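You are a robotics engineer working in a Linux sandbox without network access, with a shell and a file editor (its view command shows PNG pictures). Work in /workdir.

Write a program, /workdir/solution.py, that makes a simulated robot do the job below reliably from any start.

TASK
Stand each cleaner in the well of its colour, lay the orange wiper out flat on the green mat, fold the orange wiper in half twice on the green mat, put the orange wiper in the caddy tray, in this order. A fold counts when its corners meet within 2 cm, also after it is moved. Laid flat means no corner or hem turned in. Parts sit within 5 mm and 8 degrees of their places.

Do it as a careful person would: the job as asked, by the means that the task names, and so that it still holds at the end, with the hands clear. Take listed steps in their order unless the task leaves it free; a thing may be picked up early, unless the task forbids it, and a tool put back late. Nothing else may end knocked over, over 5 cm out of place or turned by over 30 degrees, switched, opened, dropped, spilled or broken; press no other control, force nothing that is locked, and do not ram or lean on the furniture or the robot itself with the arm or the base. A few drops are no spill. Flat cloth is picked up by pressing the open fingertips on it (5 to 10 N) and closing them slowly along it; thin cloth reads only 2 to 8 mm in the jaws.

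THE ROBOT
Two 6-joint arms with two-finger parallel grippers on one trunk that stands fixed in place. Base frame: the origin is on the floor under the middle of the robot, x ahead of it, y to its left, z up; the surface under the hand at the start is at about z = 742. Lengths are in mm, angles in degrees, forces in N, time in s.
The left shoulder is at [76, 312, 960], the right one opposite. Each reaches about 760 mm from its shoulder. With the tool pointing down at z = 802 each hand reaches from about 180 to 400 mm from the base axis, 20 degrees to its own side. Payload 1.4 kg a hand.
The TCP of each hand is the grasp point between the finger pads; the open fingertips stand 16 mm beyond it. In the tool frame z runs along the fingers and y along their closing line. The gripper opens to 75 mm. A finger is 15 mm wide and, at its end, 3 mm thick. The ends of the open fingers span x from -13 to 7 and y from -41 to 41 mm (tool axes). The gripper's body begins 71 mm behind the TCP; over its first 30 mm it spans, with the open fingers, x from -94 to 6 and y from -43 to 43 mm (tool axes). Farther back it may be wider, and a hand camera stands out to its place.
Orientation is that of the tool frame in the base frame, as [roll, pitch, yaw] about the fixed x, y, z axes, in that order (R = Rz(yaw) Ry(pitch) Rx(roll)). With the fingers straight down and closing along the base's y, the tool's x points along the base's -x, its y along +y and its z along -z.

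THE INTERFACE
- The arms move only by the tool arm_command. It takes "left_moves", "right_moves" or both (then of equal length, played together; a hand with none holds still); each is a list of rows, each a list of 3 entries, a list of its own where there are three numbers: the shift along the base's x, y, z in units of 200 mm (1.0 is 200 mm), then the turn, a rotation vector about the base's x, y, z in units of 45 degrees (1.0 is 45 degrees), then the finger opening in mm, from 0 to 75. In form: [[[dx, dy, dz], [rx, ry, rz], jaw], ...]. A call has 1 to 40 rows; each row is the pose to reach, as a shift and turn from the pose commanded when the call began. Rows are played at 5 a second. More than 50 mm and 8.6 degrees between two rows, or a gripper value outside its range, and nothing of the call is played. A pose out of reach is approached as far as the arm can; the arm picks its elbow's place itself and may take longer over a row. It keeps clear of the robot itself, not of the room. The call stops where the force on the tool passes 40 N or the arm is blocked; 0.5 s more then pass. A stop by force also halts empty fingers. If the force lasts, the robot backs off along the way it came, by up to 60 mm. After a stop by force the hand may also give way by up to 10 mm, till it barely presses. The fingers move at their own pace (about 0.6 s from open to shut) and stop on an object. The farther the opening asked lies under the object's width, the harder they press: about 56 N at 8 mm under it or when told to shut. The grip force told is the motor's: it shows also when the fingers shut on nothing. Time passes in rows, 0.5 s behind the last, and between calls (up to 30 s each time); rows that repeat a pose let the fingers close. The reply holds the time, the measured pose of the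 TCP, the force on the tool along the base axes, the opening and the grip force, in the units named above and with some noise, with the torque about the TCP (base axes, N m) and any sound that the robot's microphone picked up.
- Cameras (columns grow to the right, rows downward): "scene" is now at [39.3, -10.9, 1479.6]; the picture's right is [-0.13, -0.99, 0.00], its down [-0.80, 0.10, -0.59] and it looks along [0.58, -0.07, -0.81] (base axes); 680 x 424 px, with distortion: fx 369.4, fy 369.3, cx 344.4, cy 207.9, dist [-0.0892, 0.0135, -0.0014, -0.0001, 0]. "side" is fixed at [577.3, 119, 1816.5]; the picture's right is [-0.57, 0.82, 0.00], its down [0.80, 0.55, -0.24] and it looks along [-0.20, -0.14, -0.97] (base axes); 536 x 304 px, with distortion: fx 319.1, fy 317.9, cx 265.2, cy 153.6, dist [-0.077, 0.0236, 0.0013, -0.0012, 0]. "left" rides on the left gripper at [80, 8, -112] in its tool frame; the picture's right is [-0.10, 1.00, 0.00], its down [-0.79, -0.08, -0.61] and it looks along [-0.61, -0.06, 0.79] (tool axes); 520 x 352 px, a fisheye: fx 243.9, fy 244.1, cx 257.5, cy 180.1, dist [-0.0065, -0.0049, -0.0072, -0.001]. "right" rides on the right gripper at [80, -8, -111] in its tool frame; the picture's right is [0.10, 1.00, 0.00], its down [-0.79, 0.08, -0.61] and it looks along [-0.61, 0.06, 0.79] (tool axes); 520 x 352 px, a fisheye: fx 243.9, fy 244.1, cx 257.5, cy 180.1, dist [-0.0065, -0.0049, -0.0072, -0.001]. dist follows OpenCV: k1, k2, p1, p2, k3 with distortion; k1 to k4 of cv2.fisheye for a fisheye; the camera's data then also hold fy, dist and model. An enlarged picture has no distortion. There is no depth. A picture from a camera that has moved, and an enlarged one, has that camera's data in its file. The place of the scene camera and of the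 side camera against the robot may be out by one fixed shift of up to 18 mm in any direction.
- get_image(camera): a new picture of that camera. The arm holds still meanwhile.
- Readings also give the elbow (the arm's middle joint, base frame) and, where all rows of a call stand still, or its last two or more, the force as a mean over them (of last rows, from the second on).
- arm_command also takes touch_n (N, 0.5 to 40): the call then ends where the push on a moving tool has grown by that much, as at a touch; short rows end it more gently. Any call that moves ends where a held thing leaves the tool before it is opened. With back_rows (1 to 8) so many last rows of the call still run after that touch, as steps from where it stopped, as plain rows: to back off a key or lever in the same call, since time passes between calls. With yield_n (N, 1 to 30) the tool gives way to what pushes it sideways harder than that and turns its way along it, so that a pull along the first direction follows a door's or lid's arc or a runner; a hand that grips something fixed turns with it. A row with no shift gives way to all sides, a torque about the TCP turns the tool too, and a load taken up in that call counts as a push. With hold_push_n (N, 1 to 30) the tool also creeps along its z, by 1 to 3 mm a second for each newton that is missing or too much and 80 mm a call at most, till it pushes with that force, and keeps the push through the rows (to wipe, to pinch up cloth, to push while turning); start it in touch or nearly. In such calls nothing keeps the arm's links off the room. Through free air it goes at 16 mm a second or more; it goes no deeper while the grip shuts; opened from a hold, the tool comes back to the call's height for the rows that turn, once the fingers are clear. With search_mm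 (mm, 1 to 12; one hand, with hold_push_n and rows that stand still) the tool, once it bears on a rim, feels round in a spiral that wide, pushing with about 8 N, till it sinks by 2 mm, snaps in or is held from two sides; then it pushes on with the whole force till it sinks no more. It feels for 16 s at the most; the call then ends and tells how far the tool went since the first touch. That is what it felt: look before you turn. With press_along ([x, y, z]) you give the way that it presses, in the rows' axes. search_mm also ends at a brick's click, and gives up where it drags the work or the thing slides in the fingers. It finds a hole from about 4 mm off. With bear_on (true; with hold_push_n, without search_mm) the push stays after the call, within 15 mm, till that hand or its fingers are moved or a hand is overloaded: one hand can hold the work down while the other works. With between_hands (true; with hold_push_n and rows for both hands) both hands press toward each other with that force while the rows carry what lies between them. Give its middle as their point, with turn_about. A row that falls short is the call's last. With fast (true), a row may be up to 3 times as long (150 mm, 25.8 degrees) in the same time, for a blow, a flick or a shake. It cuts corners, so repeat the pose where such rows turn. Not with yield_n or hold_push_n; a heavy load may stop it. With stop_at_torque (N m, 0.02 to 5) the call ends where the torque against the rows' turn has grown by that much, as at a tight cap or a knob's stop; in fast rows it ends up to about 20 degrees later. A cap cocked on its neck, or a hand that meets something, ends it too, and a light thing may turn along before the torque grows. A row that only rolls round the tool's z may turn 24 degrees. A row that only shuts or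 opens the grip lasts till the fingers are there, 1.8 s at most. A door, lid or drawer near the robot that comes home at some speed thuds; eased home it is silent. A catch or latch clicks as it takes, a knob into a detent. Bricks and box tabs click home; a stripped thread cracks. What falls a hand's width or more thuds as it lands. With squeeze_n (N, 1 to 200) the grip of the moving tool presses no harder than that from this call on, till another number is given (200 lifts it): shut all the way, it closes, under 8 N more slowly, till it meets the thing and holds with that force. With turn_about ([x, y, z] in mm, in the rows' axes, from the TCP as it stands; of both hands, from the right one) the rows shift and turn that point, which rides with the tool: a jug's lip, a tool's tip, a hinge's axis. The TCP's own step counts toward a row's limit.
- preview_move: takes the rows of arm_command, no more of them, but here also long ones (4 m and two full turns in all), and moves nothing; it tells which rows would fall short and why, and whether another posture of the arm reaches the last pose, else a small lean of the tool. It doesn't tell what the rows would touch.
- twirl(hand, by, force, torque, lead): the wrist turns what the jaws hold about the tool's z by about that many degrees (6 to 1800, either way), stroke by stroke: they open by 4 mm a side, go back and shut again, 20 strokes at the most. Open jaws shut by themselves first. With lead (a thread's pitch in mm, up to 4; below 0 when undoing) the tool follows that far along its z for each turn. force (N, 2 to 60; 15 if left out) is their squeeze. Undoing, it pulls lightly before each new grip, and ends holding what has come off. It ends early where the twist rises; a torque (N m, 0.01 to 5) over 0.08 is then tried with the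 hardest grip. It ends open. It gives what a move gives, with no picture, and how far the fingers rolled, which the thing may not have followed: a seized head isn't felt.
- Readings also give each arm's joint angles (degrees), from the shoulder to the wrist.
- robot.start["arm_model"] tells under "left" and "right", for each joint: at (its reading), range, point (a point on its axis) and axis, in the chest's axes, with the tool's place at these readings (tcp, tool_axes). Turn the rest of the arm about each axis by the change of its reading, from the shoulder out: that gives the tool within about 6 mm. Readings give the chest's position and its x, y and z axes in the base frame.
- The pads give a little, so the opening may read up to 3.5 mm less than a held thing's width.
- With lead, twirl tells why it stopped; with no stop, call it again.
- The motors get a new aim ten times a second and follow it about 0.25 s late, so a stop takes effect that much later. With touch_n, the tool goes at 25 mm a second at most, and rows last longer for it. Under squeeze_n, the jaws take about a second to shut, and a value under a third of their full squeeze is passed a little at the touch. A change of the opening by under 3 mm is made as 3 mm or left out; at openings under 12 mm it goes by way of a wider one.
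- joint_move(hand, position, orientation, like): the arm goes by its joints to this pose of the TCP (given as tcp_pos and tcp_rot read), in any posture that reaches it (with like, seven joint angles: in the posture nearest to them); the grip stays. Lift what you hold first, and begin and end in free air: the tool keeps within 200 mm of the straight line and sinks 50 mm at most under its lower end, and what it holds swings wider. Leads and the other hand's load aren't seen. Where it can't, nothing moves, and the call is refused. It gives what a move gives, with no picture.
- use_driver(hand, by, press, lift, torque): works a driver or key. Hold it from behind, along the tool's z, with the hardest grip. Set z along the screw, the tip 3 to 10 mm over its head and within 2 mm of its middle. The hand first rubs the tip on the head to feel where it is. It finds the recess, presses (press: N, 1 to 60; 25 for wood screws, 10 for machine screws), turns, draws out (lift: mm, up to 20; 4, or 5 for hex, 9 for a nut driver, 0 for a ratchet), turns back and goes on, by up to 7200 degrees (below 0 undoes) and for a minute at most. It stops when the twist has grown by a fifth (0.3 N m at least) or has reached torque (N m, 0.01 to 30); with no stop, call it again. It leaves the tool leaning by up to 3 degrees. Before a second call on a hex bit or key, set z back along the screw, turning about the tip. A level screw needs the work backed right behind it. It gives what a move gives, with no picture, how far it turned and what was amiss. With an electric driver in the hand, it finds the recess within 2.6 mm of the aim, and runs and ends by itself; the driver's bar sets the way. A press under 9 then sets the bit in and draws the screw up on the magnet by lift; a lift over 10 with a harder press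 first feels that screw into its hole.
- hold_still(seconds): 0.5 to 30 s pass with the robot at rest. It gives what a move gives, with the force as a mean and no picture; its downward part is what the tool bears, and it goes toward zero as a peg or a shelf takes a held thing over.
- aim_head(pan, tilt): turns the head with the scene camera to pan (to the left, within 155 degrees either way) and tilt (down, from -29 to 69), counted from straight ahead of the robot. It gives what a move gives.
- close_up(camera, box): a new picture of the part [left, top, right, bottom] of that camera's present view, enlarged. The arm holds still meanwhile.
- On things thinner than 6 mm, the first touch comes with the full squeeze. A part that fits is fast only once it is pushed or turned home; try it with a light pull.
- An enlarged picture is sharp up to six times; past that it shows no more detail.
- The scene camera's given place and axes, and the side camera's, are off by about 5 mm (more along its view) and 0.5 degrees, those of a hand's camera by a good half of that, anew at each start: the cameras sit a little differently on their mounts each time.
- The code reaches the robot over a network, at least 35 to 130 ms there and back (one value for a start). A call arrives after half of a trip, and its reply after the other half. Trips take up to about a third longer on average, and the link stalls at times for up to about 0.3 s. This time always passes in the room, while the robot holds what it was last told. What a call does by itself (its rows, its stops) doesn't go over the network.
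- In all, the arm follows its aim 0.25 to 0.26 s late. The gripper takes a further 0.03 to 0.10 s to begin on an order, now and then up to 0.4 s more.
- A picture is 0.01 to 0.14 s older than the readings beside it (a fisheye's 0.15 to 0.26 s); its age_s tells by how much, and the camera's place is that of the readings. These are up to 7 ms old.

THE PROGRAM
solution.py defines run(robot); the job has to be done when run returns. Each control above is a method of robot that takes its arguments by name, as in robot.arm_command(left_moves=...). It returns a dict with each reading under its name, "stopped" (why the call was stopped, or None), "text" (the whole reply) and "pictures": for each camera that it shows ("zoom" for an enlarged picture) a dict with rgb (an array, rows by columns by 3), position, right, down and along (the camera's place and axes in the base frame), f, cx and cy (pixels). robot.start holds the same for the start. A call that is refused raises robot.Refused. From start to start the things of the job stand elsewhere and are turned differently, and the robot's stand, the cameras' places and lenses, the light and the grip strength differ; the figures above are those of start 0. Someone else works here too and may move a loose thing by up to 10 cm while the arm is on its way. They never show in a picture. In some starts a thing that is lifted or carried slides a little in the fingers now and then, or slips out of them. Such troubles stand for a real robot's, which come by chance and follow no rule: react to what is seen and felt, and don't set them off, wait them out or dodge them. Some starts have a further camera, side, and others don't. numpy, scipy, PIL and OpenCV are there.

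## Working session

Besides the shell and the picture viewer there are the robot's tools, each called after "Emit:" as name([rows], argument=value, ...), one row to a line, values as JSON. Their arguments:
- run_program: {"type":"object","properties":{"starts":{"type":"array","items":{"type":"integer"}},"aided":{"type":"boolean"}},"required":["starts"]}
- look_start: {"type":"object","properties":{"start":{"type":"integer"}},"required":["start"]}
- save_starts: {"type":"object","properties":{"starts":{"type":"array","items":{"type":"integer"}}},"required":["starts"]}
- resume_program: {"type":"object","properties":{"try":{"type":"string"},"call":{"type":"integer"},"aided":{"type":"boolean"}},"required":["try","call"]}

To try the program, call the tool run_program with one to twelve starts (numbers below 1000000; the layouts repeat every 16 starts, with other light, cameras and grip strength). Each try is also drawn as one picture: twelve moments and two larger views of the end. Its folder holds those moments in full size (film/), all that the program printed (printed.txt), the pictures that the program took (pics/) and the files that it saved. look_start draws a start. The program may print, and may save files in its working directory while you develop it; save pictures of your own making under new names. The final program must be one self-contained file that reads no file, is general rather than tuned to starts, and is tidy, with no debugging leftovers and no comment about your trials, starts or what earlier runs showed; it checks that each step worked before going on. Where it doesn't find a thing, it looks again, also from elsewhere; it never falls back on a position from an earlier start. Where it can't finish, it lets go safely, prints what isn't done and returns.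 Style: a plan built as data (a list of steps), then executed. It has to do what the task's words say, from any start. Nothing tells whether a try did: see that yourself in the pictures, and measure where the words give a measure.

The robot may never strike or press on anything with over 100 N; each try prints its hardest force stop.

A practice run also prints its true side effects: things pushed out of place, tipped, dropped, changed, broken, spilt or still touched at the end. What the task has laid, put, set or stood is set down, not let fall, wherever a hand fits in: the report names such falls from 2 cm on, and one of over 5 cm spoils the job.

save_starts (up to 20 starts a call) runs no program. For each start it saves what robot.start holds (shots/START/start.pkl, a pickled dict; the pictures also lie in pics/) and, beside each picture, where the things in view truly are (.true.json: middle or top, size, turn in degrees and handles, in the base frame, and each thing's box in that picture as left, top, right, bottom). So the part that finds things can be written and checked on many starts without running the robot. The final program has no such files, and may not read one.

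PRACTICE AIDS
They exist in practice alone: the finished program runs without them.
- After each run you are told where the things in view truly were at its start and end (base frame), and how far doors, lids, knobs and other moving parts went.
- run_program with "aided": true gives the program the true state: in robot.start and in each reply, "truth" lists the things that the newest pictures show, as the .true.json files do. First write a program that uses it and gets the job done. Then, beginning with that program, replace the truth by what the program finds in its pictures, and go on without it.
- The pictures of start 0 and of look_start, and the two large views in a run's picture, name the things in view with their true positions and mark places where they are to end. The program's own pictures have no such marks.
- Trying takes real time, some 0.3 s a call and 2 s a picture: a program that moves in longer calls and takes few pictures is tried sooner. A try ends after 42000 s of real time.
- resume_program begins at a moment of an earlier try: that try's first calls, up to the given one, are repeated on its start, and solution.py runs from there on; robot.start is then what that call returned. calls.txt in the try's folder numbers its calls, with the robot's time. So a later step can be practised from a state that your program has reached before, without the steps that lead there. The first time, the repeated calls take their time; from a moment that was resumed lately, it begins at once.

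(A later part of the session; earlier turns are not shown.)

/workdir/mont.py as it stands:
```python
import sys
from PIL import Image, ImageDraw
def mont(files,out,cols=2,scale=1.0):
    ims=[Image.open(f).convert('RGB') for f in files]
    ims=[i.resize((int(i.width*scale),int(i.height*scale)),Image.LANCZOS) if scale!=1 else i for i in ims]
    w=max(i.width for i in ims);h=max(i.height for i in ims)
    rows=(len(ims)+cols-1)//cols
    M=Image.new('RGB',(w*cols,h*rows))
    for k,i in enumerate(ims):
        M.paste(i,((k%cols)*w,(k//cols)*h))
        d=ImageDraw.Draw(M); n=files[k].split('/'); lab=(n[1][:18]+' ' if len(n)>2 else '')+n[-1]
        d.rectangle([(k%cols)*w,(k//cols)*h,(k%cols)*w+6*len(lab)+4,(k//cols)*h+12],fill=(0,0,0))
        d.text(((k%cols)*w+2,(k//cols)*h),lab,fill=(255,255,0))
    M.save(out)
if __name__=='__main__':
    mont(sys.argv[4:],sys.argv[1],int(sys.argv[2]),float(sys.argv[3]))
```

Emit:
run_program(starts=[0,1,2,4,8,11], aided=true)

```text
start 0: the program ran to its end; ended at 575 s after 334 calls; force stops 0; side effects: none; picture: runs/010_start0/film.png
truly, at the start (base frame, mm): contact cleaner can middle [615.0, 213.0, 802.0], turned 18.0 degrees; alcohol bottle middle [652.0, 84.0, 790.0], turned 108.0 degrees; swab tube middle [548.0, 140.0, 785.0], turned -62.0 degrees; grease pen middle [538.0, 192.0, 795.0], turned -80.0 degrees; orange wiper middle [439.0, -210.0, 762.0], its own corners [[526.0, -153.0, 743.0], [497.0, -240.0, 743.0], [386.0, -220.0, 743.0], [422.0, -128.0, 752.0]], 26% lying open; green mat top [410.0, -145.0, 742.0], turned 90.0 degrees; caddy tray top [344.0, 180.0, 744.0], turned 90.0 degrees; blue lead middle [344.0, 483.0, 743.0]; black lead middle [344.0, 381.0, 743.0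]; brown lead middle [344.0, 585.0, 743.0]; blue plug middle [472.0, 459.0, 746.0], turned -90.0 degrees; blue plug middle [472.0, 507.0, 746.0], turned -90.0 degrees; black plug middle [472.0, 405.0, 746.0], turned -90.0 degrees; brown plug middle [472.0, 561.0, 746.0], turned -90.0 degrees; black plug middle [472.0, 357.0, 746.0], turned -90.0 degrees; brown plug middle [472.0, 609.0, 746.0], turned -90.0 degrees
truly, at the end (base frame, mm): contact cleaner can middle [615.0, 213.0, 802.0], turned 18.0 degrees; alcohol bottle middle [652.0, 84.0, 790.0], turned 108.0 degrees; swab tube middle [548.0, 140.0, 785.0], turned -62.0 degrees; grease pen middle [538.0, 192.0, 795.0], turned -80.0 degrees; orange wiper middle [441.0, -204.0, 752.0], its own corners [[482.0, -111.0, 743.0], [476.0, -153.0, 754.0], [305.0, -291.0, 743.0], [465.0, -129.0, 756.0]], 32% lying open; green mat top [410.0, -145.0, 742.0], turned 90.0 degrees; caddy tray top [344.0, 180.0, 744.0], turned 90.0 degrees; blue lead middle [344.0, 483.0, 743.0]; brown lead middle [344.0, 585.0, 743.0]; black lead middle [344.0, 381.0, 743.0]; blue plug middle [472.0, 507.0, 746.0], turned -90.0 degrees; blue plug middle [472.0, 459.0, 746.0], turned -90.0 degrees; brown plug middle [472.0, 561.0, 746.0], turned -90.0 degrees; black plug middle [472.0, 405.0, 746.0], turned -90.0 degrees; brown plug middle [472.0, 609.0, 746.0], turned -90.0 degrees; black plug middle [472.0, 357.0, 746.0], turned -90.0 degrees

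start 1: the program ran to its end; ended at 509 s after 325 calls; force stops 0; side effects: none; picture: runs/010_start1/film.png
truly, at the start (base frame, mm): contact cleaner can middle [619.0, -45.0, 802.0], turned 47.0 degrees; alcohol bottle middle [634.0, 82.0, 790.0], turned 151.0 degrees; swab tube middle [627.0, -135.0, 785.0], turned 178.0 degrees; grease pen middle [486.0, 128.0, 795.0], turned -60.0 degrees; orange wiper middle [339.0, -208.0, 759.0], its own corners [[448.0, -200.0, 746.0], [380.0, -253.0, 743.0], [254.0, -195.0, 745.0], [343.0, -118.0, 757.0]], 27% lying open; green mat top [360.0, -245.0, 742.0], turned 90.0 degrees; caddy tray top [294.0, 80.0, 744.0], turned 90.0 degrees; blue lead middle [294.0, 383.0, 743.0]; brown lead middle [294.0, 485.0, 743.0]; blue plug middle [422.0, 407.0, 746.0], turned -90.0 degrees; brown plug middle [422.0, 461.0, 746.0], turned -90.0 degrees; black lead middle [294.0, 281.0, 743.0]; blue plug middle [422.0, 359.0, 746.0], turned -90.0 degrees; brown plug middle [422.0, 509.0, 746.0], turned -90.0 degrees; black plug middle [422.0, 305.0, 746.0], turned -90.0 degrees; black plug middle [422.0, 257.0, 746.0], turned -90.0 degrees
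truly, at the end (base frame, mm): contact cleaner can middle [619.0, -45.0, 802.0], turned 47.0 degrees; alcohol bottle middle [634.0, 82.0, 790.0], turned 151.0 degrees; swab tube middle [627.0, -135.0, 785.0], turned 178.0 degrees; grease pen middle [486.0, 128.0, 795.0], turned -60.0 degrees; orange wiper middle [343.0, -424.0, 750.0], its own corners [[225.0, -320.0, 743.0], [354.0, -344.0, 743.0], [327.0, -522.0, 742.0], [309.0, -348.0, 745.0]], 35% lying open; green mat top [360.0, -245.0, 742.0], turned 90.0 degrees; caddy tray top [294.0, 80.0, 744.0], turned 90.0 degrees; brown lead middle [294.0, 485.0, 743.0]; blue lead middle [294.0, 383.0, 743.0]; brown plug middle [422.0, 509.0, 746.0], turned -90.0 degrees; brown plug middle [422.0, 461.0, 746.0], turned -90.0 degrees; blue plug middle [422.0, 407.0, 746.0], turned -90.0 degrees; blue plug middle [422.0, 359.0, 746.0], turned -90.0 degrees; black lead middle [294.0, 281.0, 743.0]; black plug middle [422.0, 305.0, 746.0], turned -90.0 degrees; black plug middle [422.0, 257.0, 746.0], turned -90.0 degrees

start 2: the program ran to its end; ended at 592 s after 354 calls; force stops 0; side effects: none; picture: runs/010_start2/film.png
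truly, at the start (base frame, mm): contact cleaner can middle [621.0, 71.0, 802.0], turned 49.0 degrees; alcohol bottle middle [662.0, -186.0, 790.0], turned -121.0 degrees; swab tube middle [610.0, -21.0, 785.0], turned -82.0 degrees; grease pen middle [540.0, 108.0, 795.0], turned -113.0 degrees; orange wiper middle [430.0, -224.0, 759.0], its own corners [[546.0, -219.0, 745.0], [480.0, -278.0, 743.0], [341.0, -205.0, 744.0], [394.0, -110.0, 752.0]], 30% lying open; green mat top [410.0, -245.0, 742.0], turned 90.0 degrees; caddy tray top [344.0, 80.0, 744.0], turned 90.0 degrees; blue lead middle [344.0, 383.0, 743.0]; brown lead middle [344.0, 485.0, 743.0]; black lead middle [344.0, 281.0, 743.0]; blue plug middle [472.0, 407.0, 746.0], turned -90.0 degrees; brown plug middle [472.0, 461.0, 746.0], turned -90.0 degrees; blue plug middle [472.0, 359.0, 746.0], turned -90.0 degrees; brown plug middle [472.0, 509.0, 746.0], turned -90.0 degrees; black plug middle [472.0, 305.0, 746.0], turned -90.0 degrees; black plug middle [472.0, 257.0, 746.0], turned -90.0 degrees
truly, at the end (base frame, mm): contact cleaner can middle [621.0, 71.0, 802.0], turned 49.0 degrees; alcohol bottle middle [662.0, -186.0, 790.0], turned -121.0 degrees; swab tube middle [610.0, -21.0, 785.0], turned -82.0 degrees; grease pen middle [540.0, 108.0, 795.0], turned -113.0 degrees; orange wiper middle [356.0, -394.0, 752.0], its own corners [[338.0, -314.0, 744.0], [344.0, -319.0, 748.0], [304.0, -307.0, 743.0], [317.0, -547.0, 741.0]], 30% lying open; green mat top [410.0, -245.0, 742.0], turned 90.0 degrees; caddy tray top [344.0, 80.0, 744.0], turned 90.0 degrees; brown lead middle [344.0, 485.0, 743.0]; blue lead middle [344.0, 383.0, 743.0]; brown plug middle [472.0, 461.0, 746.0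], turned -90.0 degrees; brown plug middle [472.0, 509.0, 746.0], turned -90.0 degrees; blue plug middle [472.0, 407.0, 746.0], turned -90.0 degrees; black lead middle [344.0, 281.0, 743.0]; blue plug middle [472.0, 359.0, 746.0], turned -90.0 degrees; black plug middle [472.0, 305.0, 746.0], turned -90.0 degrees; blue work t-shirt middle [424.0, -766.0, 786.0], its own corners (two of the hem, then the upper outer ends) [[522.0, -809.0, 742.0], [490.0, -790.0, 741.0], [520.0, -726.0, 770.0], [520.0, -741.0, 744.0]], the middle of its top edge [365.0, -745.0, 819.0], 12% lying open

start 4: the program ran to its end; ended at 402 s after 260 calls; force stops 1, the hardest at 40 N; side effects: none; picture: runs/010_start4/film.png
truly, at the start (base frame, mm): contact cleaner can middle [597.0, 49.0, 802.0], turned 171.0 degrees; alcohol bottle middle [563.0, 124.0, 790.0], turned -55.0 degrees; swab tube middle [652.0, 206.0, 785.0], turned 133.0 degrees; grease pen middle [546.0, 229.0, 795.0], turned -71.0 degrees; orange wiper middle [374.0, -259.0, 764.0], its own corners [[440.0, -171.0, 743.0], [433.0, -275.0, 743.0], [349.0, -303.0, 743.0], [384.0, -199.0, 774.0]], 25% lying open; green mat top [360.0, -195.0, 742.0], turned 90.0 degrees; caddy tray top [294.0, 130.0, 744.0], turned 90.0 degrees; blue lead middle [294.0, 433.0, 743.0]; brown lead middle [294.0, 535.0, 743.0]; black lead middle [294.0, 331.0, 743.0]; blue plug middle [422.0, 457.0, 746.0], turned -90.0 degrees; blue plug middle [422.0, 409.0, 746.0], turned -90.0 degrees; brown plug middle [422.0, 511.0, 746.0], turned -90.0 degrees; black plug middle [422.0, 355.0, 746.0], turned -90.0 degrees; brown plug middle [422.0, 559.0, 746.0], turned -90.0 degrees; black plug middle [422.0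, 307.0, 746.0], turned -90.0 degrees
truly, at the end (base frame, mm): contact cleaner can middle [597.0, 49.0, 802.0], turned 171.0 degrees; alcohol bottle middle [563.0, 124.0, 790.0], turned -55.0 degrees; swab tube middle [652.0, 206.0, 785.0], turned 133.0 degrees; grease pen middle [546.0, 229.0, 795.0], turned -71.0 degrees; orange wiper middle [321.0, -378.0, 749.0], its own corners [[188.0, -276.0, 743.0], [415.0, -358.0, 743.0], [269.0, -552.0, 744.0], [364.0, -290.0, 743.0]], 43% lying open; green mat top [360.0, -195.0, 742.0], turned 90.0 degrees; caddy tray top [294.0, 130.0, 744.0], turned 90.0 degrees; brown lead middle [294.0, 535.0, 743.0]; blue lead middle [294.0, 433.0, 743.0]; brown plug middle [422.0, 511.0, 746.0], turned -90.0 degrees; blue plug middle [422.0, 457.0, 746.0], turned -90.0 degrees; brown plug middle [422.0, 559.0, 746.0], turned -90.0 degrees; blue plug middle [422.0, 409.0, 746.0], turned -90.0 degrees; black lead middle [294.0, 331.0, 743.0]; black plug middle [422.0, 355.0, 746.0], turned -90.0 degrees; black plug middle [422.0, 307.0, 746.0], turned -90.0 degrees

start 8: the program ran to its end; ended at 549 s after 326 calls; force stops 0; side effects: none; picture: runs/010_start8/film.png
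truly, at the start (base frame, mm): contact cleaner can middle [688.0, 130.0, 802.0], turned 134.0 degrees; alcohol bottle middle [607.0, 212.0, 790.0], turned -26.0 degrees; swab tube middle [502.0, 162.0, 785.0], turned -116.0 degrees; grease pen middle [617.0, 310.0, 795.0], turned -88.0 degrees; orange wiper middle [334.0, -63.0, 764.0], its own corners [[382.0, 26.0, 750.0], [389.0, -71.0, 743.0], [308.0, -124.0, 743.0], [319.0, 15.0, 789.0]], 21% lying open; green mat top [360.0, -95.0, 742.0], turned 90.0 degrees; caddy tray top [294.0, 230.0, 744.0], turned 90.0 degrees; cleaning caddy middle [325.0, 230.0, 759.0], turned -90.0 degrees; black plug middle [422.0, 407.0, 746.0], turned -90.0 degrees; black lead middle [294.0, 431.0, 743.0]; black plug middle [422.0, 455.0, 746.0], turned -90.0 degrees; blue plug middle [422.0, 509.0, 746.0], turned -90.0 degrees; blue lead middle [294.0, 533.0, 743.0]; blue plug middle [422.0, 557.0, 746.0], turned -90.0 degrees; brown plug middle [422.0, 611.0, 746.0], turned -90.0 degrees; brown lead middle [294.0, 635.0, 743.0]
truly, at the end (base frame, mm): contact cleaner can middle [688.0, 130.0, 802.0], turned 134.0 degrees; alcohol bottle middle [607.0, 212.0, 790.0], turned -26.0 degrees; swab tube middle [502.0, 162.0, 785.0], turned -116.0 degrees; grease pen middle [617.0, 310.0, 795.0], turned -88.0 degrees; orange wiper middle [372.0, -285.0, 750.0], its own corners [[392.0, -223.0, 757.0], [431.0, -249.0, 744.0], [326.0, -207.0, 743.0], [300.0, -457.0, 741.0]], 36% lying open; green mat top [360.0, -95.0, 742.0], turned 90.0 degrees; caddy tray top [294.0, 230.0, 744.0], turned 90.0 degrees; black lead middle [294.0, 431.0, 743.0]; blue lead middle [294.0, 533.0, 743.0]; black plug middle [422.0, 455.0, 746.0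], turned -90.0 degrees; blue plug middle [422.0, 509.0, 746.0], turned -90.0 degrees; black plug middle [422.0, 407.0, 746.0], turned -90.0 degrees; blue plug middle [422.0, 557.0, 746.0], turned -90.0 degrees; blue work t-shirt middle [374.0, -616.0, 786.0], its own corners (two of the hem, then the upper outer ends) [[472.0, -659.0, 742.0], [440.0, -640.0, 741.0], [471.0, -576.0, 770.0], [470.0, -591.0, 744.0]], the middle of its top edge [315.0, -595.0, 819.0], 12% lying open; brown lead middle [294.0, 635.0, 743.0]; brown plug middle [422.0, 611.0, 746.0], turned -90.0 degrees

start 11: the program ran to its end; ended at 592 s after 327 calls; force stops 0; side effects: none; picture: runs/010_start11/film.png
truly, at the start (base frame, mm): contact cleaner can middle [611.0, 264.0, 802.0], turned -97.0 degrees; alcohol bottle middle [505.0, 226.0, 790.0], turned -3.0 degrees; swab tube middle [613.0, 140.0, 785.0], turned 56.0 degrees; grease pen middle [596.0, 347.0, 795.0], turned -112.0 degrees; orange wiper middle [417.0, -51.0, 760.0], its own corners [[508.0, -3.0, 756.0], [471.0, -87.0, 743.0], [354.0, -55.0, 743.0], [382.0, 34.0, 744.0]], 23% lying open; green mat top [360.0, -45.0, 742.0], turned 90.0 degrees; caddy tray top [294.0, 280.0, 744.0], turned 90.0 degrees; black lead middle [294.0, 481.0, 743.0]; blue lead middle [294.0, 583.0, 743.0]; brown lead middle [294.0, 685.0, 743.0]; black plug middle [422.0, 505.0, 746.0], turned -90.0 degrees; blue plug middle [422.0, 559.0, 746.0], turned -90.0 degrees; black plug middle [422.0, 457.0, 746.0], turned -90.0 degrees; blue plug middle [422.0, 607.0, 746.0], turned -90.0 degrees; brown plug middle [422.0, 661.0, 746.0], turned -90.0 degrees; cleaning caddy middle [325.0, 280.0, 759.0], turned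 -90.0 degrees
truly, at the end (base frame, mm): contact cleaner can middle [611.0, 264.0, 802.0], turned -97.0 degrees; alcohol bottle middle [505.0, 226.0, 790.0], turned -3.0 degrees; swab tube middle [613.0, 140.0, 785.0], turned 56.0 degrees; grease pen middle [596.0, 347.0, 795.0], turned -112.0 degrees; orange wiper middle [352.0, -236.0, 750.0], its own corners [[316.0, -56.0, 754.0], [337.0, -187.0, 743.0], [356.0, -334.0, 743.0], [277.0, -181.0, 743.0]], 38% lying open; green mat top [360.0, -45.0, 742.0], turned 90.0 degrees; caddy tray top [294.0, 280.0, 744.0], turned 90.0 degrees; black lead middle [294.0, 481.0, 743.0]; blue lead middle [294.0, 583.0, 743.0]; black plug middle [422.0, 505.0, 746.0], turned -90.0 degrees; black plug middle [422.0, 457.0, 746.0], turned -90.0 degrees; blue plug middle [422.0, 559.0, 746.0], turned -90.0 degrees; blue plug middle [422.0, 607.0, 746.0], turned -90.0 degrees; brown lead middle [294.0, 685.0, 743.0]; brown plug middle [422.0, 661.0, 746.0], turned -90.0 degrees; cleaning caddy middle [325.0, 280.0, 759.0], turned -90.0 degrees
```

```bash
cd /workdir && grep -h errors runs/010*/dev.log; for k in 0 1 2 4 8 11; do echo == $k; grep -E "TRIAL|TROUBLE|CRASH" runs/010_start$k/dev.log | sed 's/^\[[^]]*\] TRIAL//' ; done
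```

```text
[15 t17] left 6 errors [-1.5  0.4 -1.7 -0.4 -0.5 -0.5 -0.7  0.5  0.1 -0.3  1.8 -2.1 -2.6 -0.6 -1.5 -0.3  0.1] 0.9
[29 t37] right 6 errors [ 0.8  0.2 -0.2 -1.  -1.6  0.1 -2.2  1.1 -0.7  0.4  1.  -0.4 -2.4  0.3 -0.1  0.3 -0.7] 0.9
[15 t18] left 6 errors [ 1.3  1.8 -0.4 -0.1 -0.9  0.4  1.5  0.7  0.6  0.6  0.8 -1.  -1.6 -0.7  2.   0.8 -0.3] 1.4
[29 t37] right 6 errors [-0.1 -0.1  0.5  0.5  0.2 -1.6  2.1  0.1 -0.4  0.  -0.3 -0.4 -1.9  0.5  0.7  0.6 -0.2] 0.6
[15 t18] left 6 errors [-0.7  1.1 -0.2 -0.5  0.2 -1.3 -0.  -0.2 -0.2  0.8  0.2 -1.2 -1.5 -0.4  0.3 -0.4 -0.2] 1.2
[29 t36] right 6 errors [ 0.1  0.1 -0.8  0.5  0.3 -2.   0.8 -0.2  0.   0.1  0.9 -0.1 -1.1 -0.1  0.2  0.7 -0.5] 0.8
[15 t19] left 6 errors [-1.9  0.9 -1.2 -2.2  1.2 -1.   0.1  1.3  0.4  0.9  0.5 -1.5 -1.3 -0.6 -0.1 -0.3  0.6] 1.6
[29 t38] right 6 errors [ 1.3 -0.1 -0.3  0.3 -1.3 -0.8  1.9  2.  -0.6  0.5  0.8 -0.1 -0.8 -0.2  2.2  0.7 -1.2] 0.7
[15 t17] left 6 errors [-0.2  1.3  0.2  0.4  1.  -0.2  0.9 -0.6  0.   0.6 -0.   0.4 -0.1  0.1  0.8 -0.7 -1.3] 1.0
[29 t36] right 6 errors [-0.3  0.5 -0.1 -1.1  1.  -0.4 -0.4  0.1  0.3 -0.3  0.4 -0.2 -0.9 -0.5  1.1  1.8  0.7] 0.8
[15 t18] left 6 errors [-0.3  1.2 -1.1 -2.7 -1.   1.  -2.8  3.1  0.   1.1  0.  -1.2 -2.4 -0.6  0.4 -1.1  0.7] 1.1
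[29 t36] right 6 errors [ 1.9  0.4 -0.6 -1.1 -0.1  1.2 -1.1  1.6  0.1 -0.9 -0.8 -1.1 -1.4 -0.3 -0.   0.7  1. ] 0.8
== 0
 0 op 34 push 6 rows 6 phi 0 inset 30 z 0 741.2 Fz 6.9 st False w 2.5 2.5 rel [-24.1   6.5   5.1] moved [  5.9  -2.4 771. ]
 1 op 60 push 6 rows 6 phi 0 inset 30 z 0 740.9 Fz 8.5 st False w 8.3 7.9 rel [-30.1   3.3  34. ] moved [  1.7  -5.8 774. ]
 2 op 50 push 10 rows 7 phi 45 inset 35 z 741.6 741.9 Fz 11.9 st False w 7.6 3.6 rel [-10.5  -5.2  33.5] moved [-10.7  18.8 771. ]
 3 op 50 push 6 rows 7 phi 45 inset 35 z 741.7 742.2 Fz 8.2 st False w 7.2 3.2 rel [-24.  -15.4  32.2] moved [ -5.  10. 769.]
 4 op 34 push 10 rows 14 phi 0 inset 22 z 739.7 740.1 Fz 10.2 st False w 2.9 2.9 rel [-28.7   0.7  22.5] moved [ -9.6   4.5 759. ]
 5 op 70 push 6 rows 3 phi 90 inset 35 z 742.4 742.1 Fz 7.5 st False w 5.4 5.0 rel [-0.6 -3.5  1.2] moved [ -9.4  10.8 748. ]
 6 op 70 push 3 rows 3 phi 90 inset 12 z 743.1 744.0 Fz 3.8 st False w 2.2 2.2 rel [-1.1  1.1 -0.3] moved [-18.1  -9.4 744. ]
 7 op 50 push 3 rows 3 phi 45 inset 22 z 742.6 741.9 Fz 4.7 st False w 2.2 2.2 rel [-10.1 -10.3  19.8] moved [  0.8  -2.9 769. ]
 8 op 34 push 3 rows 3 phi 0 inset 12 z 741.8 741.7 Fz 5.9 st False w 3.2 2.9 rel [-26.   -0.8   8.1] moved [-14.2   9.4 745. ]
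 9 op 50 push 6 rows 7 phi 0 inset 22 z 741.3 741.0 Fz 7.8 st False w 2.5 2.5 rel [-24.7  -0.2   5.1] moved [ -2.5   8.6 744. ]
 10 op 70 push 6 rows 7 phi 90 inset 35 z 742.3 741.6 Fz 9.8 st False w 9.7 9.4 rel [-25.9  15.  -25.5] moved [ 21.2  16.6 743. ]
 11 op 70 push 6 rows 14 phi 90 inset 22 z 741.5 741.0 Fz 7.4 st False w 5.4 5.0 rel [-9.1  4.3 -8.5] moved [-12.6   0.5 743. ]
 12 op 70 push 10 rows 14 phi 45 inset 35 z 742.7 742.6 Fz 11.8 st False w 7.6 6.8 rel [-57.2  -0.9 -26.4] moved [ -9.5   0.4 743. ]
 13 op 24 push 6 rows 14 phi 90 inset 22 z 739.8 739.5 Fz 8.7 st False w 2.2 2.2 rel [ -7.3   1.  -11.1] moved [  4.    4.3 743. ]
 14 op 34 push 3 rows 7 phi 45 inset 35 z 743.7 742.5 Fz 4.5 st False w 1.8 1.8 rel [-50.8  -4.1 -28.5] moved [ -7.4  -3.2 743. ]
 15 op 70 push 3 rows 14 phi 45 inset 22 z 745.2 743.4 Fz 5.2 st False w 2.9 2.9 rel [-39.6   2.9 -31.1] moved [ -8.5   0.6 743. ]
 16 op 50 push 6 rows 3 phi 0 inset 35 z 743.7 741.1 Fz 7.5 st False w 2.9 2.9 rel [-48.5  -0.8 -24. ] moved [ -1.   -0.3 743. ]
 17 op 50 push 6 rows 7 phi 90 inset 22 z 741.7 741.8 Fz 8.4 st False w 2.5 2.2 rel [-0.6  4.5  2.2] moved [  5.5   2.6 745. ]
 18 op 34 push 10 rows 3 phi 0 inset 35 z 742.1 741.4 Fz 11.4 st False w 2.9 2.5 rel [-48.8  -1.5 -25.1] moved [ -1.   -0.3 743. ]
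 19 op 50 push 3 rows 3 phi 45 inset 35 z 742.7 741.0 Fz 4.6 st False w 8.6 8.6 rel [-46.6  -1.2 -28.3] moved [  0.   0. 743.]
 20 op 34 push 10 rows 3 phi 0 inset 35 z 742.2 741.4 Fz 12.9 st False w 2.5 2.5 rel [-48.4   0.1 -23.7] moved [ -1.   -0.3 743. ]
 21 op 70 push 3 rows 3 phi 90 inset 22 z 742.7 743.4 Fz 4.9 st False w 4.3 4.3 rel [-1.1  2.7 -0.5] moved [ -1.9  -0.6 743. ]
== 1
 0 op 34 push 6 rows 6 phi 0 inset 30 z 0 745.8 Fz 8.9 st False w 2.0 2.0 rel [-30.6   1.3   8.7] moved [ -0.7   5.  759. ]
 1 op 60 push 6 rows 6 phi 0 inset 30 z 0 745.4 Fz 7.4 st False w 2.9 2.9 rel [-30.    2.1  19.1] moved [ -0.3  14.  766. ]
 2 op 70 push 6 rows 3 phi 90 inset 12 z 745.4 745.3 Fz 7.8 st False w 0.0 0.0 rel [-29.4 -39.8 -31.8] moved [ -5.1 -40.8 743. ]
 3 op 34 push 6 rows 7 phi 0 inset 12 z 746.2 745.4 Fz 9.9 st False w 2.0 1.8 rel [-12.9   1.1   6.3] moved [ -0.6 -11.  750. ]
 4 op 70 push 10 rows 14 phi 45 inset 35 z 743.8 744.6 Fz 1.5 st True w 5.2 2.3 rel [-13.6 -11.2  10.4] moved [ 23.3 -14.2 746. ]
 5 op 34 push 6 rows 14 phi 0 inset 12 z 746.7 746.1 Fz 9.8 st False w 1.4 1.4 rel [-10.8   1.7   9.8] moved [-10.8   3.6 749. ]
 6 op 24 push 6 rows 14 phi 0 inset 22 z 746.7 746.1 Fz 6.7 st False w 0.0 0.0 rel [-37.2   1.2 -34.2] moved [ -8.   19.4 745. ]
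 7 op 34 push 10 rows 3 phi 45 inset 12 z 743.6 744.0 Fz 11.9 st False w 2.5 2.3 rel [-6.7 -4.7 -2. ] moved [ -0.2  -4.  747. ]
 8 op 24 push 10 rows 3 phi 0 inset 22 z 746.4 746.1 Fz 12.6 st False w 0.0 0.0 rel [-35.   -0.8 -31.9] moved [ -2.9   1.2 746. ]
 9 op 34 push 3 rows 14 phi 90 inset 35 z 746.3 746.0 Fz 5.7 st False w 2.0 0.0 rel [-40.6  -2.8 -33.2] moved [  2.8  -3.2 746. ]
 10 op 24 push 10 rows 3 phi 45 inset 35 z 745.9 745.7 Fz 11.1 st False w 0.0 0.0 rel [-46.7  -0.6 -33.5] moved [ -2.9   1.2 744. ]
 11 op 34 push 10 rows 3 phi 0 inset 35 z 746.7 746.3 Fz 12.1 st False w 0.0 0.0 rel [-50.1   1.8 -33.8] moved [ -1.9   1.1 743. ]
 12 op 34 push 6 rows 3 phi 0 inset 22 z 746.6 746.7 Fz 7.7 st False w 0.5 0.2 rel [-33.6  -2.5 -35.2] moved [  0.9  -2.  743. ]
 13 op 50 push 6 rows 14 phi 45 inset 22 z 744.2 744.2 Fz 8.0 st False w 2.2 2.0 rel [-6.7 -5.3  8.3] moved [  9.8  -4.5 755. ]
 14 op 70 push 10 rows 7 phi 0 inset 35 z 746.3 745.1 Fz 11.2 st False w 7.4 2.5 rel [-34.5   2.5  19.5] moved [ -6.1 -21.7 763. ]
 15 op 50 push 10 rows 7 phi 45 inset 12 z 743.9 743.8 Fz 13.1 st False w 2.0 2.0 rel [-6.4 -3.5 19.5] moved [  5.5  -9.3 755. ]
 16 op 34 push 6 rows 14 phi 90 inset 12 z 744.1 744.4 Fz 1.5 st True w 24.7 1.8 rel [-1.2  9.5  8.3] moved [ -8.2  -4.6 752. ]
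 17 op 50 push 10 rows 3 phi 45 inset 35 z 746.1 746.3 Fz 11.1 st False w 2.5 2.2 rel [-23.1 -16.2   9.2] moved [ 11.9 -20.6 759. ]
 18 op 50 push 6 rows 14 phi 45 inset 35 z 746.2 746.0 Fz 7.6 st False w 2.3 2.3 rel [-15.3 -14.5   9.7] moved [ 20.9 -21.1 752. ]
 19 op 70 push 3 rows 3 phi 45 inset 35 z 747.1 747.8 Fz 5.0 st False w 2.2 2.2 rel [-14.3 -14.3   6.8] moved [ 26.9 -21.4 754. ]
 20 op 24 push 10 rows 14 phi 90 inset 35 z 746.4 746.2 Fz 12.6 st False w 1.3 0.0 rel [-41.2  -1.8 -26.9] moved [  1.   -0.1 746. ]
 21 op 24 push 6 rows 14 phi 45 inset 12 z 748.0 748.2 Fz 5.9 st False w 1.1 0.7 rel [-23.4  -1.7 -36.5] moved [ -3.8   3.2 743. ]
== 2
 0 op 34 push 6 rows 6 phi 0 inset 30 z 0 743.7 Fz 8.0 st False w 2.7 2.7 rel [-18.9   0.8  21.2] moved [  1.2   5.5 760. ]
 1 op 60 push 6 rows 6 phi 0 inset 30 z 0 741.6 Fz 7.4 st False w 2.9 2.9 rel [-19.1   0.3  30.2] moved [ -3.8   2.3 758. ]
 2 op 70 push 10 rows 14 phi 0 inset 35 z 741.1 741.1 Fz 11.4 st False w 7.8 2.5 rel [-27.8   1.8  19.1] moved [  0.8  -3.1 754. ]
 3 op 24 push 6 rows 3 phi 0 inset 22 z 743.1 743.2 Fz 7.7 st False w 2.3 2.3 rel [-14.3   0.7  10.5] moved [ 10.2  -2.9 750. ]
 4 op 34 push 6 rows 3 phi 0 inset 35 z 743.5 743.7 Fz 8.5 st False w 2.7 2.7 rel [-39.   -3.   13.3] moved [  5.2  -6.2 749. ]
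 5 op 34 push 10 rows 14 phi 90 inset 22 z 743.0 743.0 Fz 12.0 st False w 2.3 2.3 rel [-0.7 -4.4  8.6] moved [ 24.3  -8.1 749. ]
 6 op 24 push 6 rows 14 phi 90 inset 35 z 744.0 743.9 Fz 7.2 st False w 2.1 2.1 rel [-31.6   0.8 -25.6] moved [  2.6   5.2 756. ]
 7 op 50 push 6 rows 7 phi 0 inset 12 z 744.7 744.6 Fz 8.1 st False w 6.7 1.5 rel [-4.7  1.2 10.5] moved [ -0.9  -4.1 760. ]
 8 op 34 push 6 rows 7 phi 45 inset 35 z 744.3 744.0 Fz 9.1 st False w 2.5 2.5 rel [-21.9  -2.9   7.9] moved [ 15.6 -14.9 754. ]
 9 op 70 push 10 rows 14 phi 90 inset 12 z 743.3 743.5 Fz 13.0 st False w 2.7 2.7 rel [ 1.  16.7 14.7] moved [  8.9  17.6 761. ]
 10 op 70 push 10 rows 3 phi 45 inset 22 z 745.8 744.8 Fz 10.7 st False w 3.2 3.0 rel [-29.5 -13.  -24.7] moved [ 14.7   1.2 745. ]
 11 op 50 push 10 rows 3 phi 45 inset 12 z 745.3 744.4 Fz 11.6 st False w 2.9 2.9 rel [-10.   -6.7 -30. ] moved [ 13.6  -0.8 748. ]
 12 op 70 push 3 rows 7 phi 90 inset 22 z 744.1 743.8 Fz 5.7 st False w 8.9 8.7 rel [ -2.9   2.5 -18. ] moved [ 10.2  -2.9 746. ]
 13 op 50 push 6 rows 14 phi 45 inset 22 z 745.9 745.8 Fz 7.9 st False w 4.8 4.8 rel [-35.7 -22.9 -31.7] moved [ -1.4 -20.  748. ]
 14 op 34 push 6 rows 7 phi 45 inset 35 z 746.6 745.9 Fz 3.8 st True w 5.9 2.3 rel [-44.1  -2.  -32.7] moved [  0.3   1.4 744. ]
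 15 op 50 push 6 rows 14 phi 0 inset 22 z 744.3 744.2 Fz 6.9 st False w 2.7 2.7 rel [-32.4   3.2  22.9] moved [  4.7  -1.7 768. ]
 16 op 34 push 10 rows 7 phi 45 inset 12 z 744.1 744.1 Fz 11.2 st False w 3.0 2.9 rel [-5.8 -5.1 19.4] moved [ -2.5  -1.6 768. ]
 17 op 70 push 6 rows 7 phi 0 inset 35 z 746.0 744.8 Fz 8.7 st False w 4.9 4.8 rel [-55.6  -1.1  25.9] moved [  6.6  -6.5 747. ]
 18 op 50 push 6 rows 14 phi 45 inset 12 z 746.1 745.7 Fz 7.1 st False w 2.1 2.1 rel [-19.   -0.2 -31.2] moved [ -9.3   7.1 744. ]
 19 op 24 push 3 rows 3 phi 45 inset 12 z 746.1 745.8 Fz 5.3 st False w 1.9 1.9 rel [-22.8  -4.1 -31.5] moved [  0.   0. 745.]
 20 op 50 push 10 rows 7 phi 45 inset 12 z 745.4 745.1 Fz 11.4 st False w 2.3 2.3 rel [-24.1  -0.6 -29.9] moved [ -6.9   5.1 744. ]
 21 op 70 push 3 rows 14 phi 45 inset 22 z 745.6 745.5 Fz 5.3 st False w 3.8 3.6 rel [-10.8 -10.9   9. ] moved [ 26.9 -19.5 748. ]
== 4
 0 op 34 push 6 rows 6 phi 0 inset 30 z 0 747.1 Fz 6.6 st False w 1.9 1.9 rel [-30.5   0.1   7.5] moved [ -4.5  -8.  751. ]
 1 op 60 push 6 rows 6 phi 0 inset 30 z 0 745.1 Fz 6.9 st False w 2.7 2.7 rel [-27.   -0.9  24.7] moved [  1.5  -8.8 769. ]
 2 op 34 push 6 rows 7 phi 90 inset 22 z 747.7 748.2 Fz 2.2 st True w 4.2 0.0 rel [-36.7   0.1 -34.7] moved [  4.6  -5.6 747. ]
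 3 op 24 push 10 rows 14 phi 0 inset 22 z 746.7 746.6 Fz 11.5 st False w 2.3 2.3 rel [-22.6  -1.9   7.1] moved [ -2.7 -19.1 760. ]
 4 op 34 push 10 rows 3 phi 45 inset 35 z 746.7 746.8 Fz 11.2 st False w 3.4 3.0 rel [-22.8 -12.1   7.9] moved [  7.7 -15.9 753. ]
 5 op 34 push 3 rows 14 phi 90 inset 35 z 748.9 748.4 Fz 4.7 st False w 0.0 0.0 rel [-46.    1.2 -35. ] moved [ -6.6   9.3 745. ]
 6 op 70 push 6 rows 14 phi 90 inset 22 z 747.7 748.8 Fz 8.9 st False w 2.7 2.7 rel [ -0.  -11.9  22.4] moved [-30.5   6.1 749. ]
 7 op 70 push 6 rows 3 phi 45 inset 22 z 746.9 746.6 Fz 7.0 st False w 2.7 2.7 rel [-8.4 -8.3  0.6] moved [  7.2  -7.4 743. ]
 8 op 34 push 10 rows 7 phi 90 inset 12 z 746.6 747.2 Fz -0.6 st True w 12.9 2.7 rel [-1.7 -0.9 -2. ] moved [-19.9  10.2 750. ]
 9 op 50 push 3 rows 3 phi 45 inset 22 z 747.0 746.9 Fz 5.0 st False w 2.3 2.3 rel [-5.5 -5.2  2.5] moved [  6.1  -4.  748. ]
 10 op 34 push 6 rows 14 phi 45 inset 22 z 747.8 748.1 Fz 10.6 st False w 3.8 3.8 rel [ -5.   -8.2 -19.2] moved [ 16.1 -12.2 743. ]
 11 op 70 push 10 rows 7 phi 0 inset 12 z 747.0 748.8 Fz 10.7 st False w 7.2 2.7 rel [-19.1 -15.4  -4. ] moved [ -8.  -19.5 743. ]
 12 op 24 push 6 rows 7 phi 45 inset 35 z 748.9 747.6 Fz 10.8 st False w 0.0 0.0 rel [-46.    1.4 -34.9] moved [ -6.6   9.3 743. ]
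 13 op 70 push 6 rows 7 phi 0 inset 12 z 748.9 749.2 Fz 6.1 st False w 3.4 3.0 rel [17.9 -2.  -7.7] moved [ 17.  -19.8 743. ]
 14 op 70 push 10 rows 3 phi 45 inset 22 z 748.8 749.5 Fz 0.5 st True w 20.9 2.3 rel [ -0.5 -20.9   3.8] moved [  6.2 -17.6 743. ]
[260 t402] TROUBLE a move ended early: the right hand fell short
== 8
 0 op 34 push 6 rows 6 phi 0 inset 30 z 0 747.3 Fz 7.4 st False w 0.0 0.0 rel [-45.6   0.8 -31.6] moved [ -2.3   1.6 746. ]
 1 op 60 push 6 rows 6 phi 0 inset 30 z 0 746.9 Fz 8.0 st False w 3.4 1.9 rel [-9.6 -1.5 21.9] moved [ 11.3 -17.2 758. ]
 2 op 24 push 6 rows 7 phi 45 inset 22 z 747.1 747.1 Fz 9.0 st False w 0.0 0.0 rel [-33.8   5.2 -32. ] moved [ -0.9   4.9 743. ]
 3 op 34 push 3 rows 3 phi 45 inset 22 z 747.8 747.5 Fz 4.9 st False w 1.9 1.9 rel [-14.7  16.9 -23.6] moved [ 10.3  32.4 743. ]
 4 op 70 push 3 rows 14 phi 0 inset 12 z 747.6 747.3 Fz 4.5 st False w 2.3 2.3 rel [-15.7  -2.4  -6.1] moved [  0.2  26.5 743. ]
 5 op 24 push 6 rows 3 phi 90 inset 35 z 747.2 747.1 Fz 7.8 st False w 2.3 2.3 rel [ -1.1 -31.6  -9.6] moved [ 15.4 -28.7 743. ]
 6 op 70 push 6 rows 3 phi 0 inset 22 z 747.5 746.8 Fz 7.4 st False w 8.7 8.7 rel [-37.2  -8.8  10.3] moved [ 16.   34.5 743. ]
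 7 op 50 push 6 rows 7 phi 45 inset 22 z 747.5 747.2 Fz 7.6 st False w 4.9 4.6 rel [-21.2 -17.6  -0.2] moved [-12.2  11.  743. ]
 8 op 24 push 10 rows 7 phi 0 inset 35 z 746.5 746.2 Fz 12.5 st False w 3.4 2.7 rel [-31.5  11.5  -8. ] moved [ 31.2 -14.6 743. ]
 9 op 34 push 10 rows 3 phi 90 inset 12 z 747.6 749.2 Fz 11.2 st False w 7.2 2.7 rel [-12.6  -6.1 -11.3] moved [ -5.7  14.2 743. ]
 10 op 34 push 3 rows 7 phi 45 inset 35 z 748.5 748.4 Fz 4.2 st False w 2.7 2.7 rel [-33.   -5.7 -12.6] moved [  0.7  -3.9 743. ]
 11 op 34 push 10 rows 7 phi 45 inset 22 z 746.9 747.3 Fz 11.0 st False w 2.7 2.7 rel [-17.7  -1.   -3.7] moved [ -6.3   0.9 743. ]
 12 op 24 push 6 rows 7 phi 0 inset 12 z 747.3 747.2 Fz 7.0 st False w 4.6 4.6 rel [ -4.5   4.  -16.1] moved [  1.2  -0.8 743. ]
 13 op 24 push 10 rows 3 phi 90 inset 12 z 747.6 747.3 Fz 10.6 st False w 2.3 2.3 rel [ -7.3 -10.7 -14.4] moved [ -2.4 -14.7 743. ]
 14 op 24 push 6 rows 14 phi 45 inset 35 z 749.4 747.9 Fz 6.5 st False w 1.9 0.0 rel [-50.7  11.3 -34.6] moved [ -3.7   3.4 743. ]
 15 op 50 push 6 rows 14 phi 0 inset 12 z 747.0 746.9 Fz 7.2 st False w 1.9 1.9 rel [-4.4 -2.8 -4.7] moved [  4.1  -0.3 743. ]
 16 op 24 push 10 rows 3 phi 90 inset 22 z 746.5 747.0 Fz 11.1 st False w 7.2 1.9 rel [-11.   -1.8 -25.2] moved [ 19.3   5.6 743. ]
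 17 op 70 push 10 rows 3 phi 0 inset 22 z 748.6 747.5 Fz 10.4 st False w 3.0 3.0 rel [-36.6   7.2   8.1] moved [ 22.5  10.2 744. ]
 18 op 34 push 6 rows 3 phi 90 inset 22 z 747.9 747.9 Fz 8.2 st False w 4.6 4.6 rel [ -9.6  -3.6 -14.4] moved [  2.8   1.5 747. ]
 19 op 34 push 3 rows 7 phi 90 inset 12 z 748.3 749.1 Fz 4.8 st False w 3.8 3.8 rel [ 0.4  0.4 -7.4] moved [  6.    6.2 744. ]
 20 op 34 push 6 rows 14 phi 45 inset 22 z 747.8 747.8 Fz 8.1 st False w 8.0 3.0 rel [-10.1 -14.    6. ] moved [ 13.8  -8.6 756. ]
 21 op 50 push 6 rows 14 phi 90 inset 12 z 748.2 747.8 Fz 6.6 st False w 2.7 2.7 rel [ 0.6  1.7 -4.7] moved [ 26.4   5.9 744. ]
== 11
 0 op 34 push 6 rows 6 phi 0 inset 30 z 0 747.2 Fz 8.9 st False w 1.9 1.9 rel [-32.3  -1.9   3.7] moved [ -4.2  -1.5 752. ]
 1 op 60 push 6 rows 6 phi 0 inset 30 z 0 746.1 Fz 8.8 st False w 3.2 2.7 rel [-23.3  -1.7  24.8] moved [  4.8  -9.7 773. ]
 2 op 34 push 10 rows 7 phi 0 inset 22 z 746.8 746.1 Fz 12.3 st False w 2.7 2.7 rel [-17.6  -0.7  25. ] moved [ -0.9   1.1 773. ]
 3 op 24 push 10 rows 14 phi 90 inset 22 z 748.1 748.3 Fz 11.2 st False w 1.6 0.0 rel [-29.5 -10.2 -22. ] moved [  4.9  -8.7 758. ]
 4 op 70 push 6 rows 3 phi 45 inset 22 z 746.9 746.9 Fz 7.9 st False w 3.2 3.2 rel [ -8.6 -12.6  22.7] moved [ -4.    7.6 764. ]
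 5 op 50 push 10 rows 3 phi 90 inset 12 z 747.6 746.6 Fz 12.5 st False w 2.4 2.4 rel [  2.8 -12.6  19.6] moved [  2.1   0.7 778. ]
 6 op 34 push 10 rows 3 phi 90 inset 22 z 746.7 747.2 Fz 11.1 st False w 3.0 2.7 rel [ -8.3  -3.4 -12.7] moved [ -3.    0.4 750. ]
 7 op 50 push 10 rows 14 phi 90 inset 22 z 746.5 746.5 Fz 12.7 st False w 4.9 4.6 rel [ 1.7  0.8 -6.2] moved [ 11.2   0.6 743. ]
 8 op 70 push 10 rows 3 phi 0 inset 12 z 746.6 745.9 Fz 12.3 st False w 3.0 2.7 rel [-38.8   2.9  10.9] moved [-29.3  -8.3 757. ]
 9 op 50 push 10 rows 7 phi 90 inset 22 z 747.6 748.1 Fz 13.2 st False w 7.3 2.7 rel [ 1.5 15.2 12.6] moved [ -6.6  11.  748. ]
 10 op 70 push 6 rows 14 phi 0 inset 22 z 746.9 746.3 Fz 7.9 st False w 3.2 3.0 rel [-20.    0.8  28.5] moved [ -4.3  -9.5 753. ]
 11 op 70 push 10 rows 14 phi 90 inset 12 z 747.4 747.1 Fz 12.0 st False w 11.1 9.7 rel [-0.7  6.  24.7] moved [ -8.9   9.2 757. ]
 12 op 70 push 6 rows 14 phi 0 inset 12 z 745.6 745.4 Fz 8.2 st False w 3.2 2.4 rel [-6.8 -0.5 -1.2] moved [  1.4   2.8 743. ]
 13 op 24 push 10 rows 14 phi 0 inset 22 z 747.3 747.0 Fz 12.0 st False w 2.4 2.2 rel [-23.6   0.8  -5.1] moved [ -2.3   5.3 746. ]
 14 op 24 push 3 rows 14 phi 90 inset 12 z 747.4 747.9 Fz 6.3 st False w 1.6 0.0 rel [-23.4   5.6 -25.1] moved [ -0.2   6.1 749. ]
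 15 op 24 push 6 rows 14 phi 90 inset 12 z 747.0 747.3 Fz 8.2 st False w 1.9 0.0 rel [-26.3  -1.1 -25.8] moved [ -0.9  -6.9 755. ]
 16 op 50 push 3 rows 3 phi 0 inset 22 z 747.1 746.7 Fz 4.9 st False w 2.4 2.4 rel [-24.2   0.2  16.9] moved [ -3.8  -5.6 758. ]
 17 op 34 push 10 rows 7 phi 45 inset 35 z 747.4 747.7 Fz 11.9 st False w 2.7 2.7 rel [-24.4 -14.8   8.2] moved [  6.9  -9.  756. ]
 18 op 50 push 10 rows 14 phi 45 inset 35 z 746.6 748.0 Fz 3.3 st True w 30.5 3.5 rel [-19.6 -16.4  11.8] moved [  6.1 -23.  753. ]
 19 op 24 push 3 rows 3 phi 0 inset 35 z 747.3 747.5 Fz 6.1 st False w 1.9 1.9 rel [-42.    4.4  -2.4] moved [ -7.2  22.1 761. ]
 20 op 24 push 6 rows 14 phi 90 inset 35 z 747.2 747.8 Fz 3.1 st True w 5.7 0.0 rel [-47.1   5.  -24.9] moved [  0.9  -1.1 757. ]
 21 op 24 push 6 rows 3 phi 0 inset 35 z 747.6 747.5 Fz 7.9 st False w 2.4 2.2 rel [-36.8  -4.2   0.9] moved [  1.2 -14.3 754. ]
```

```bash
cd /workdir && ls runs/010_start11/my/*.jpg | head -30 | xargs -n1 basename | tr '\n' ' '; python mont.py v/m.png 6 0.5 runs/010_start11/my/*_t0_*.jpg runs/010_start11/my/*_t1_*.jpg runs/010_start8/my/*_t0_*.jpg runs/010_start8/my/*_t1_*.jpg
```

```text
001_heap.jpg 002_s1.jpg 003_t0_0.jpg 004_t0_1.jpg 005_t0_2.jpg 006_t0_3.jpg 007_t0_4.jpg 008_t0_5.jpg 009_u0.jpg 010_r0.jpg 011_t1_0.jpg 012_t1_1.jpg 013_t1_2.jpg 014_t1_3.jpg 015_t1_4.jpg 016_t1_5.jpg 017_u1.jpg 018_r1.jpg 019_u2.jpg 020_r2.jpg 021_u3.jpg 022_r3.jpg 023_u4.jpg 024_r4.jpg 025_u5.jpg 026_r5.jpg 027_u6.jpg 028_r6.jpg 029_u7.jpg 030_r7.jpg 
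```

View /workdir/v/m.png

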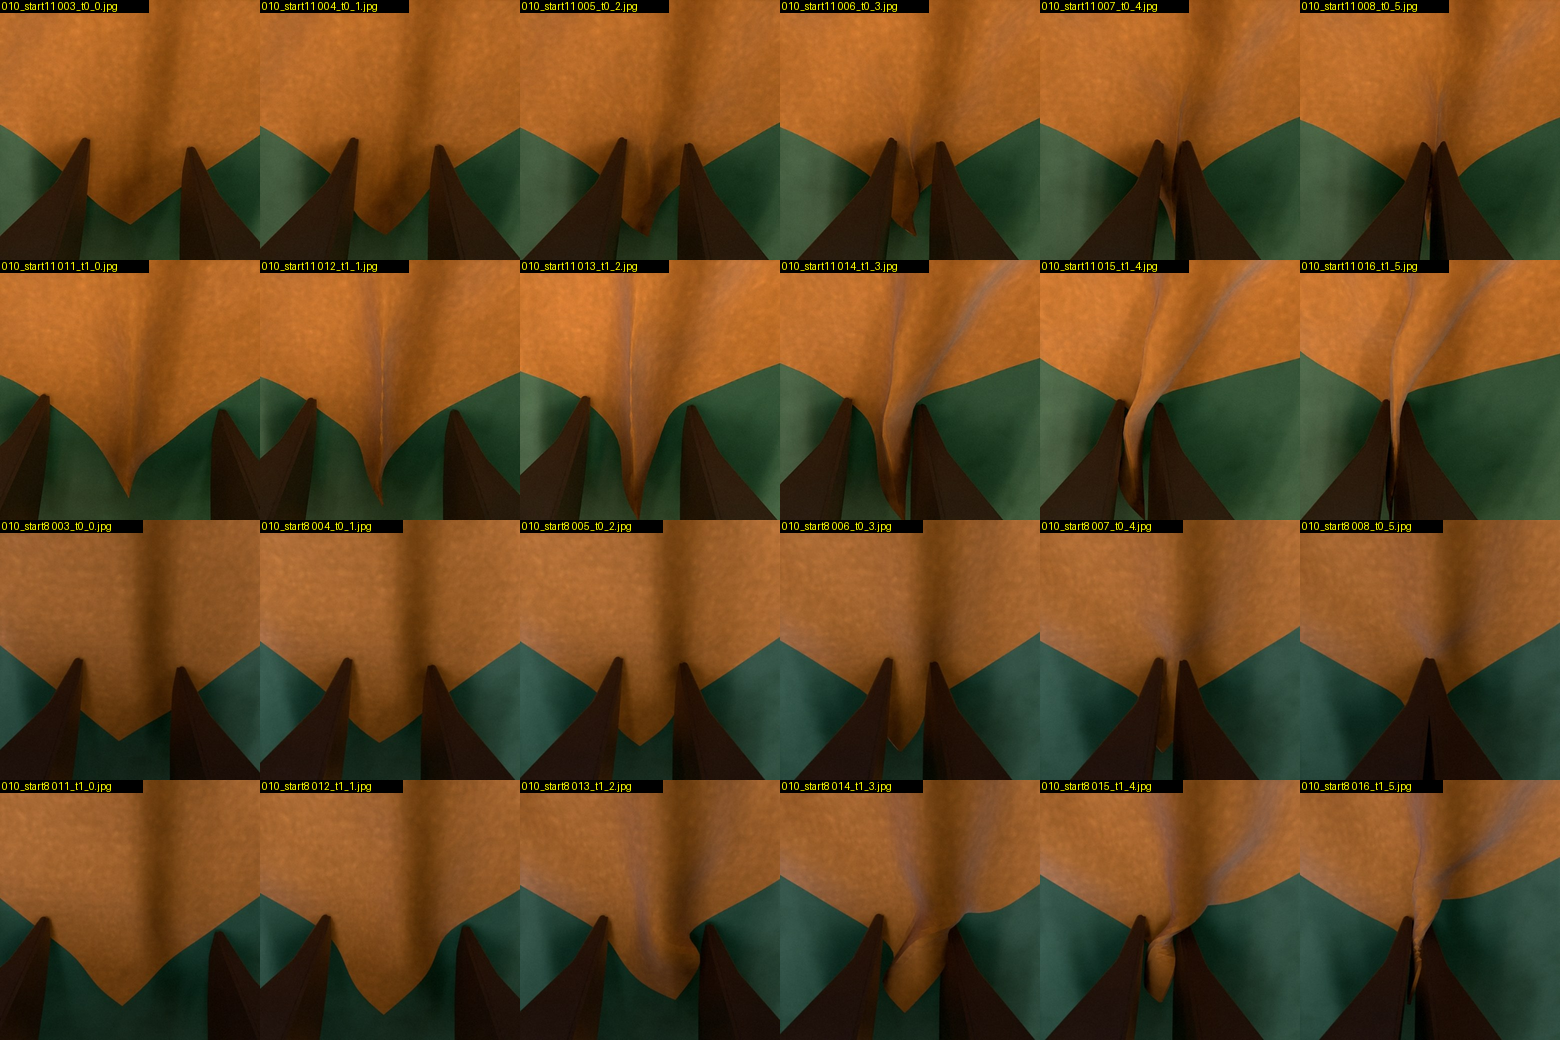

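```bash
cd /workdir && python mont.py v/m.png 6 0.42 $(ls runs/010_start1/my/*_[ur][0-9]*.jpg | head -24)
```

```text
(no output)
```

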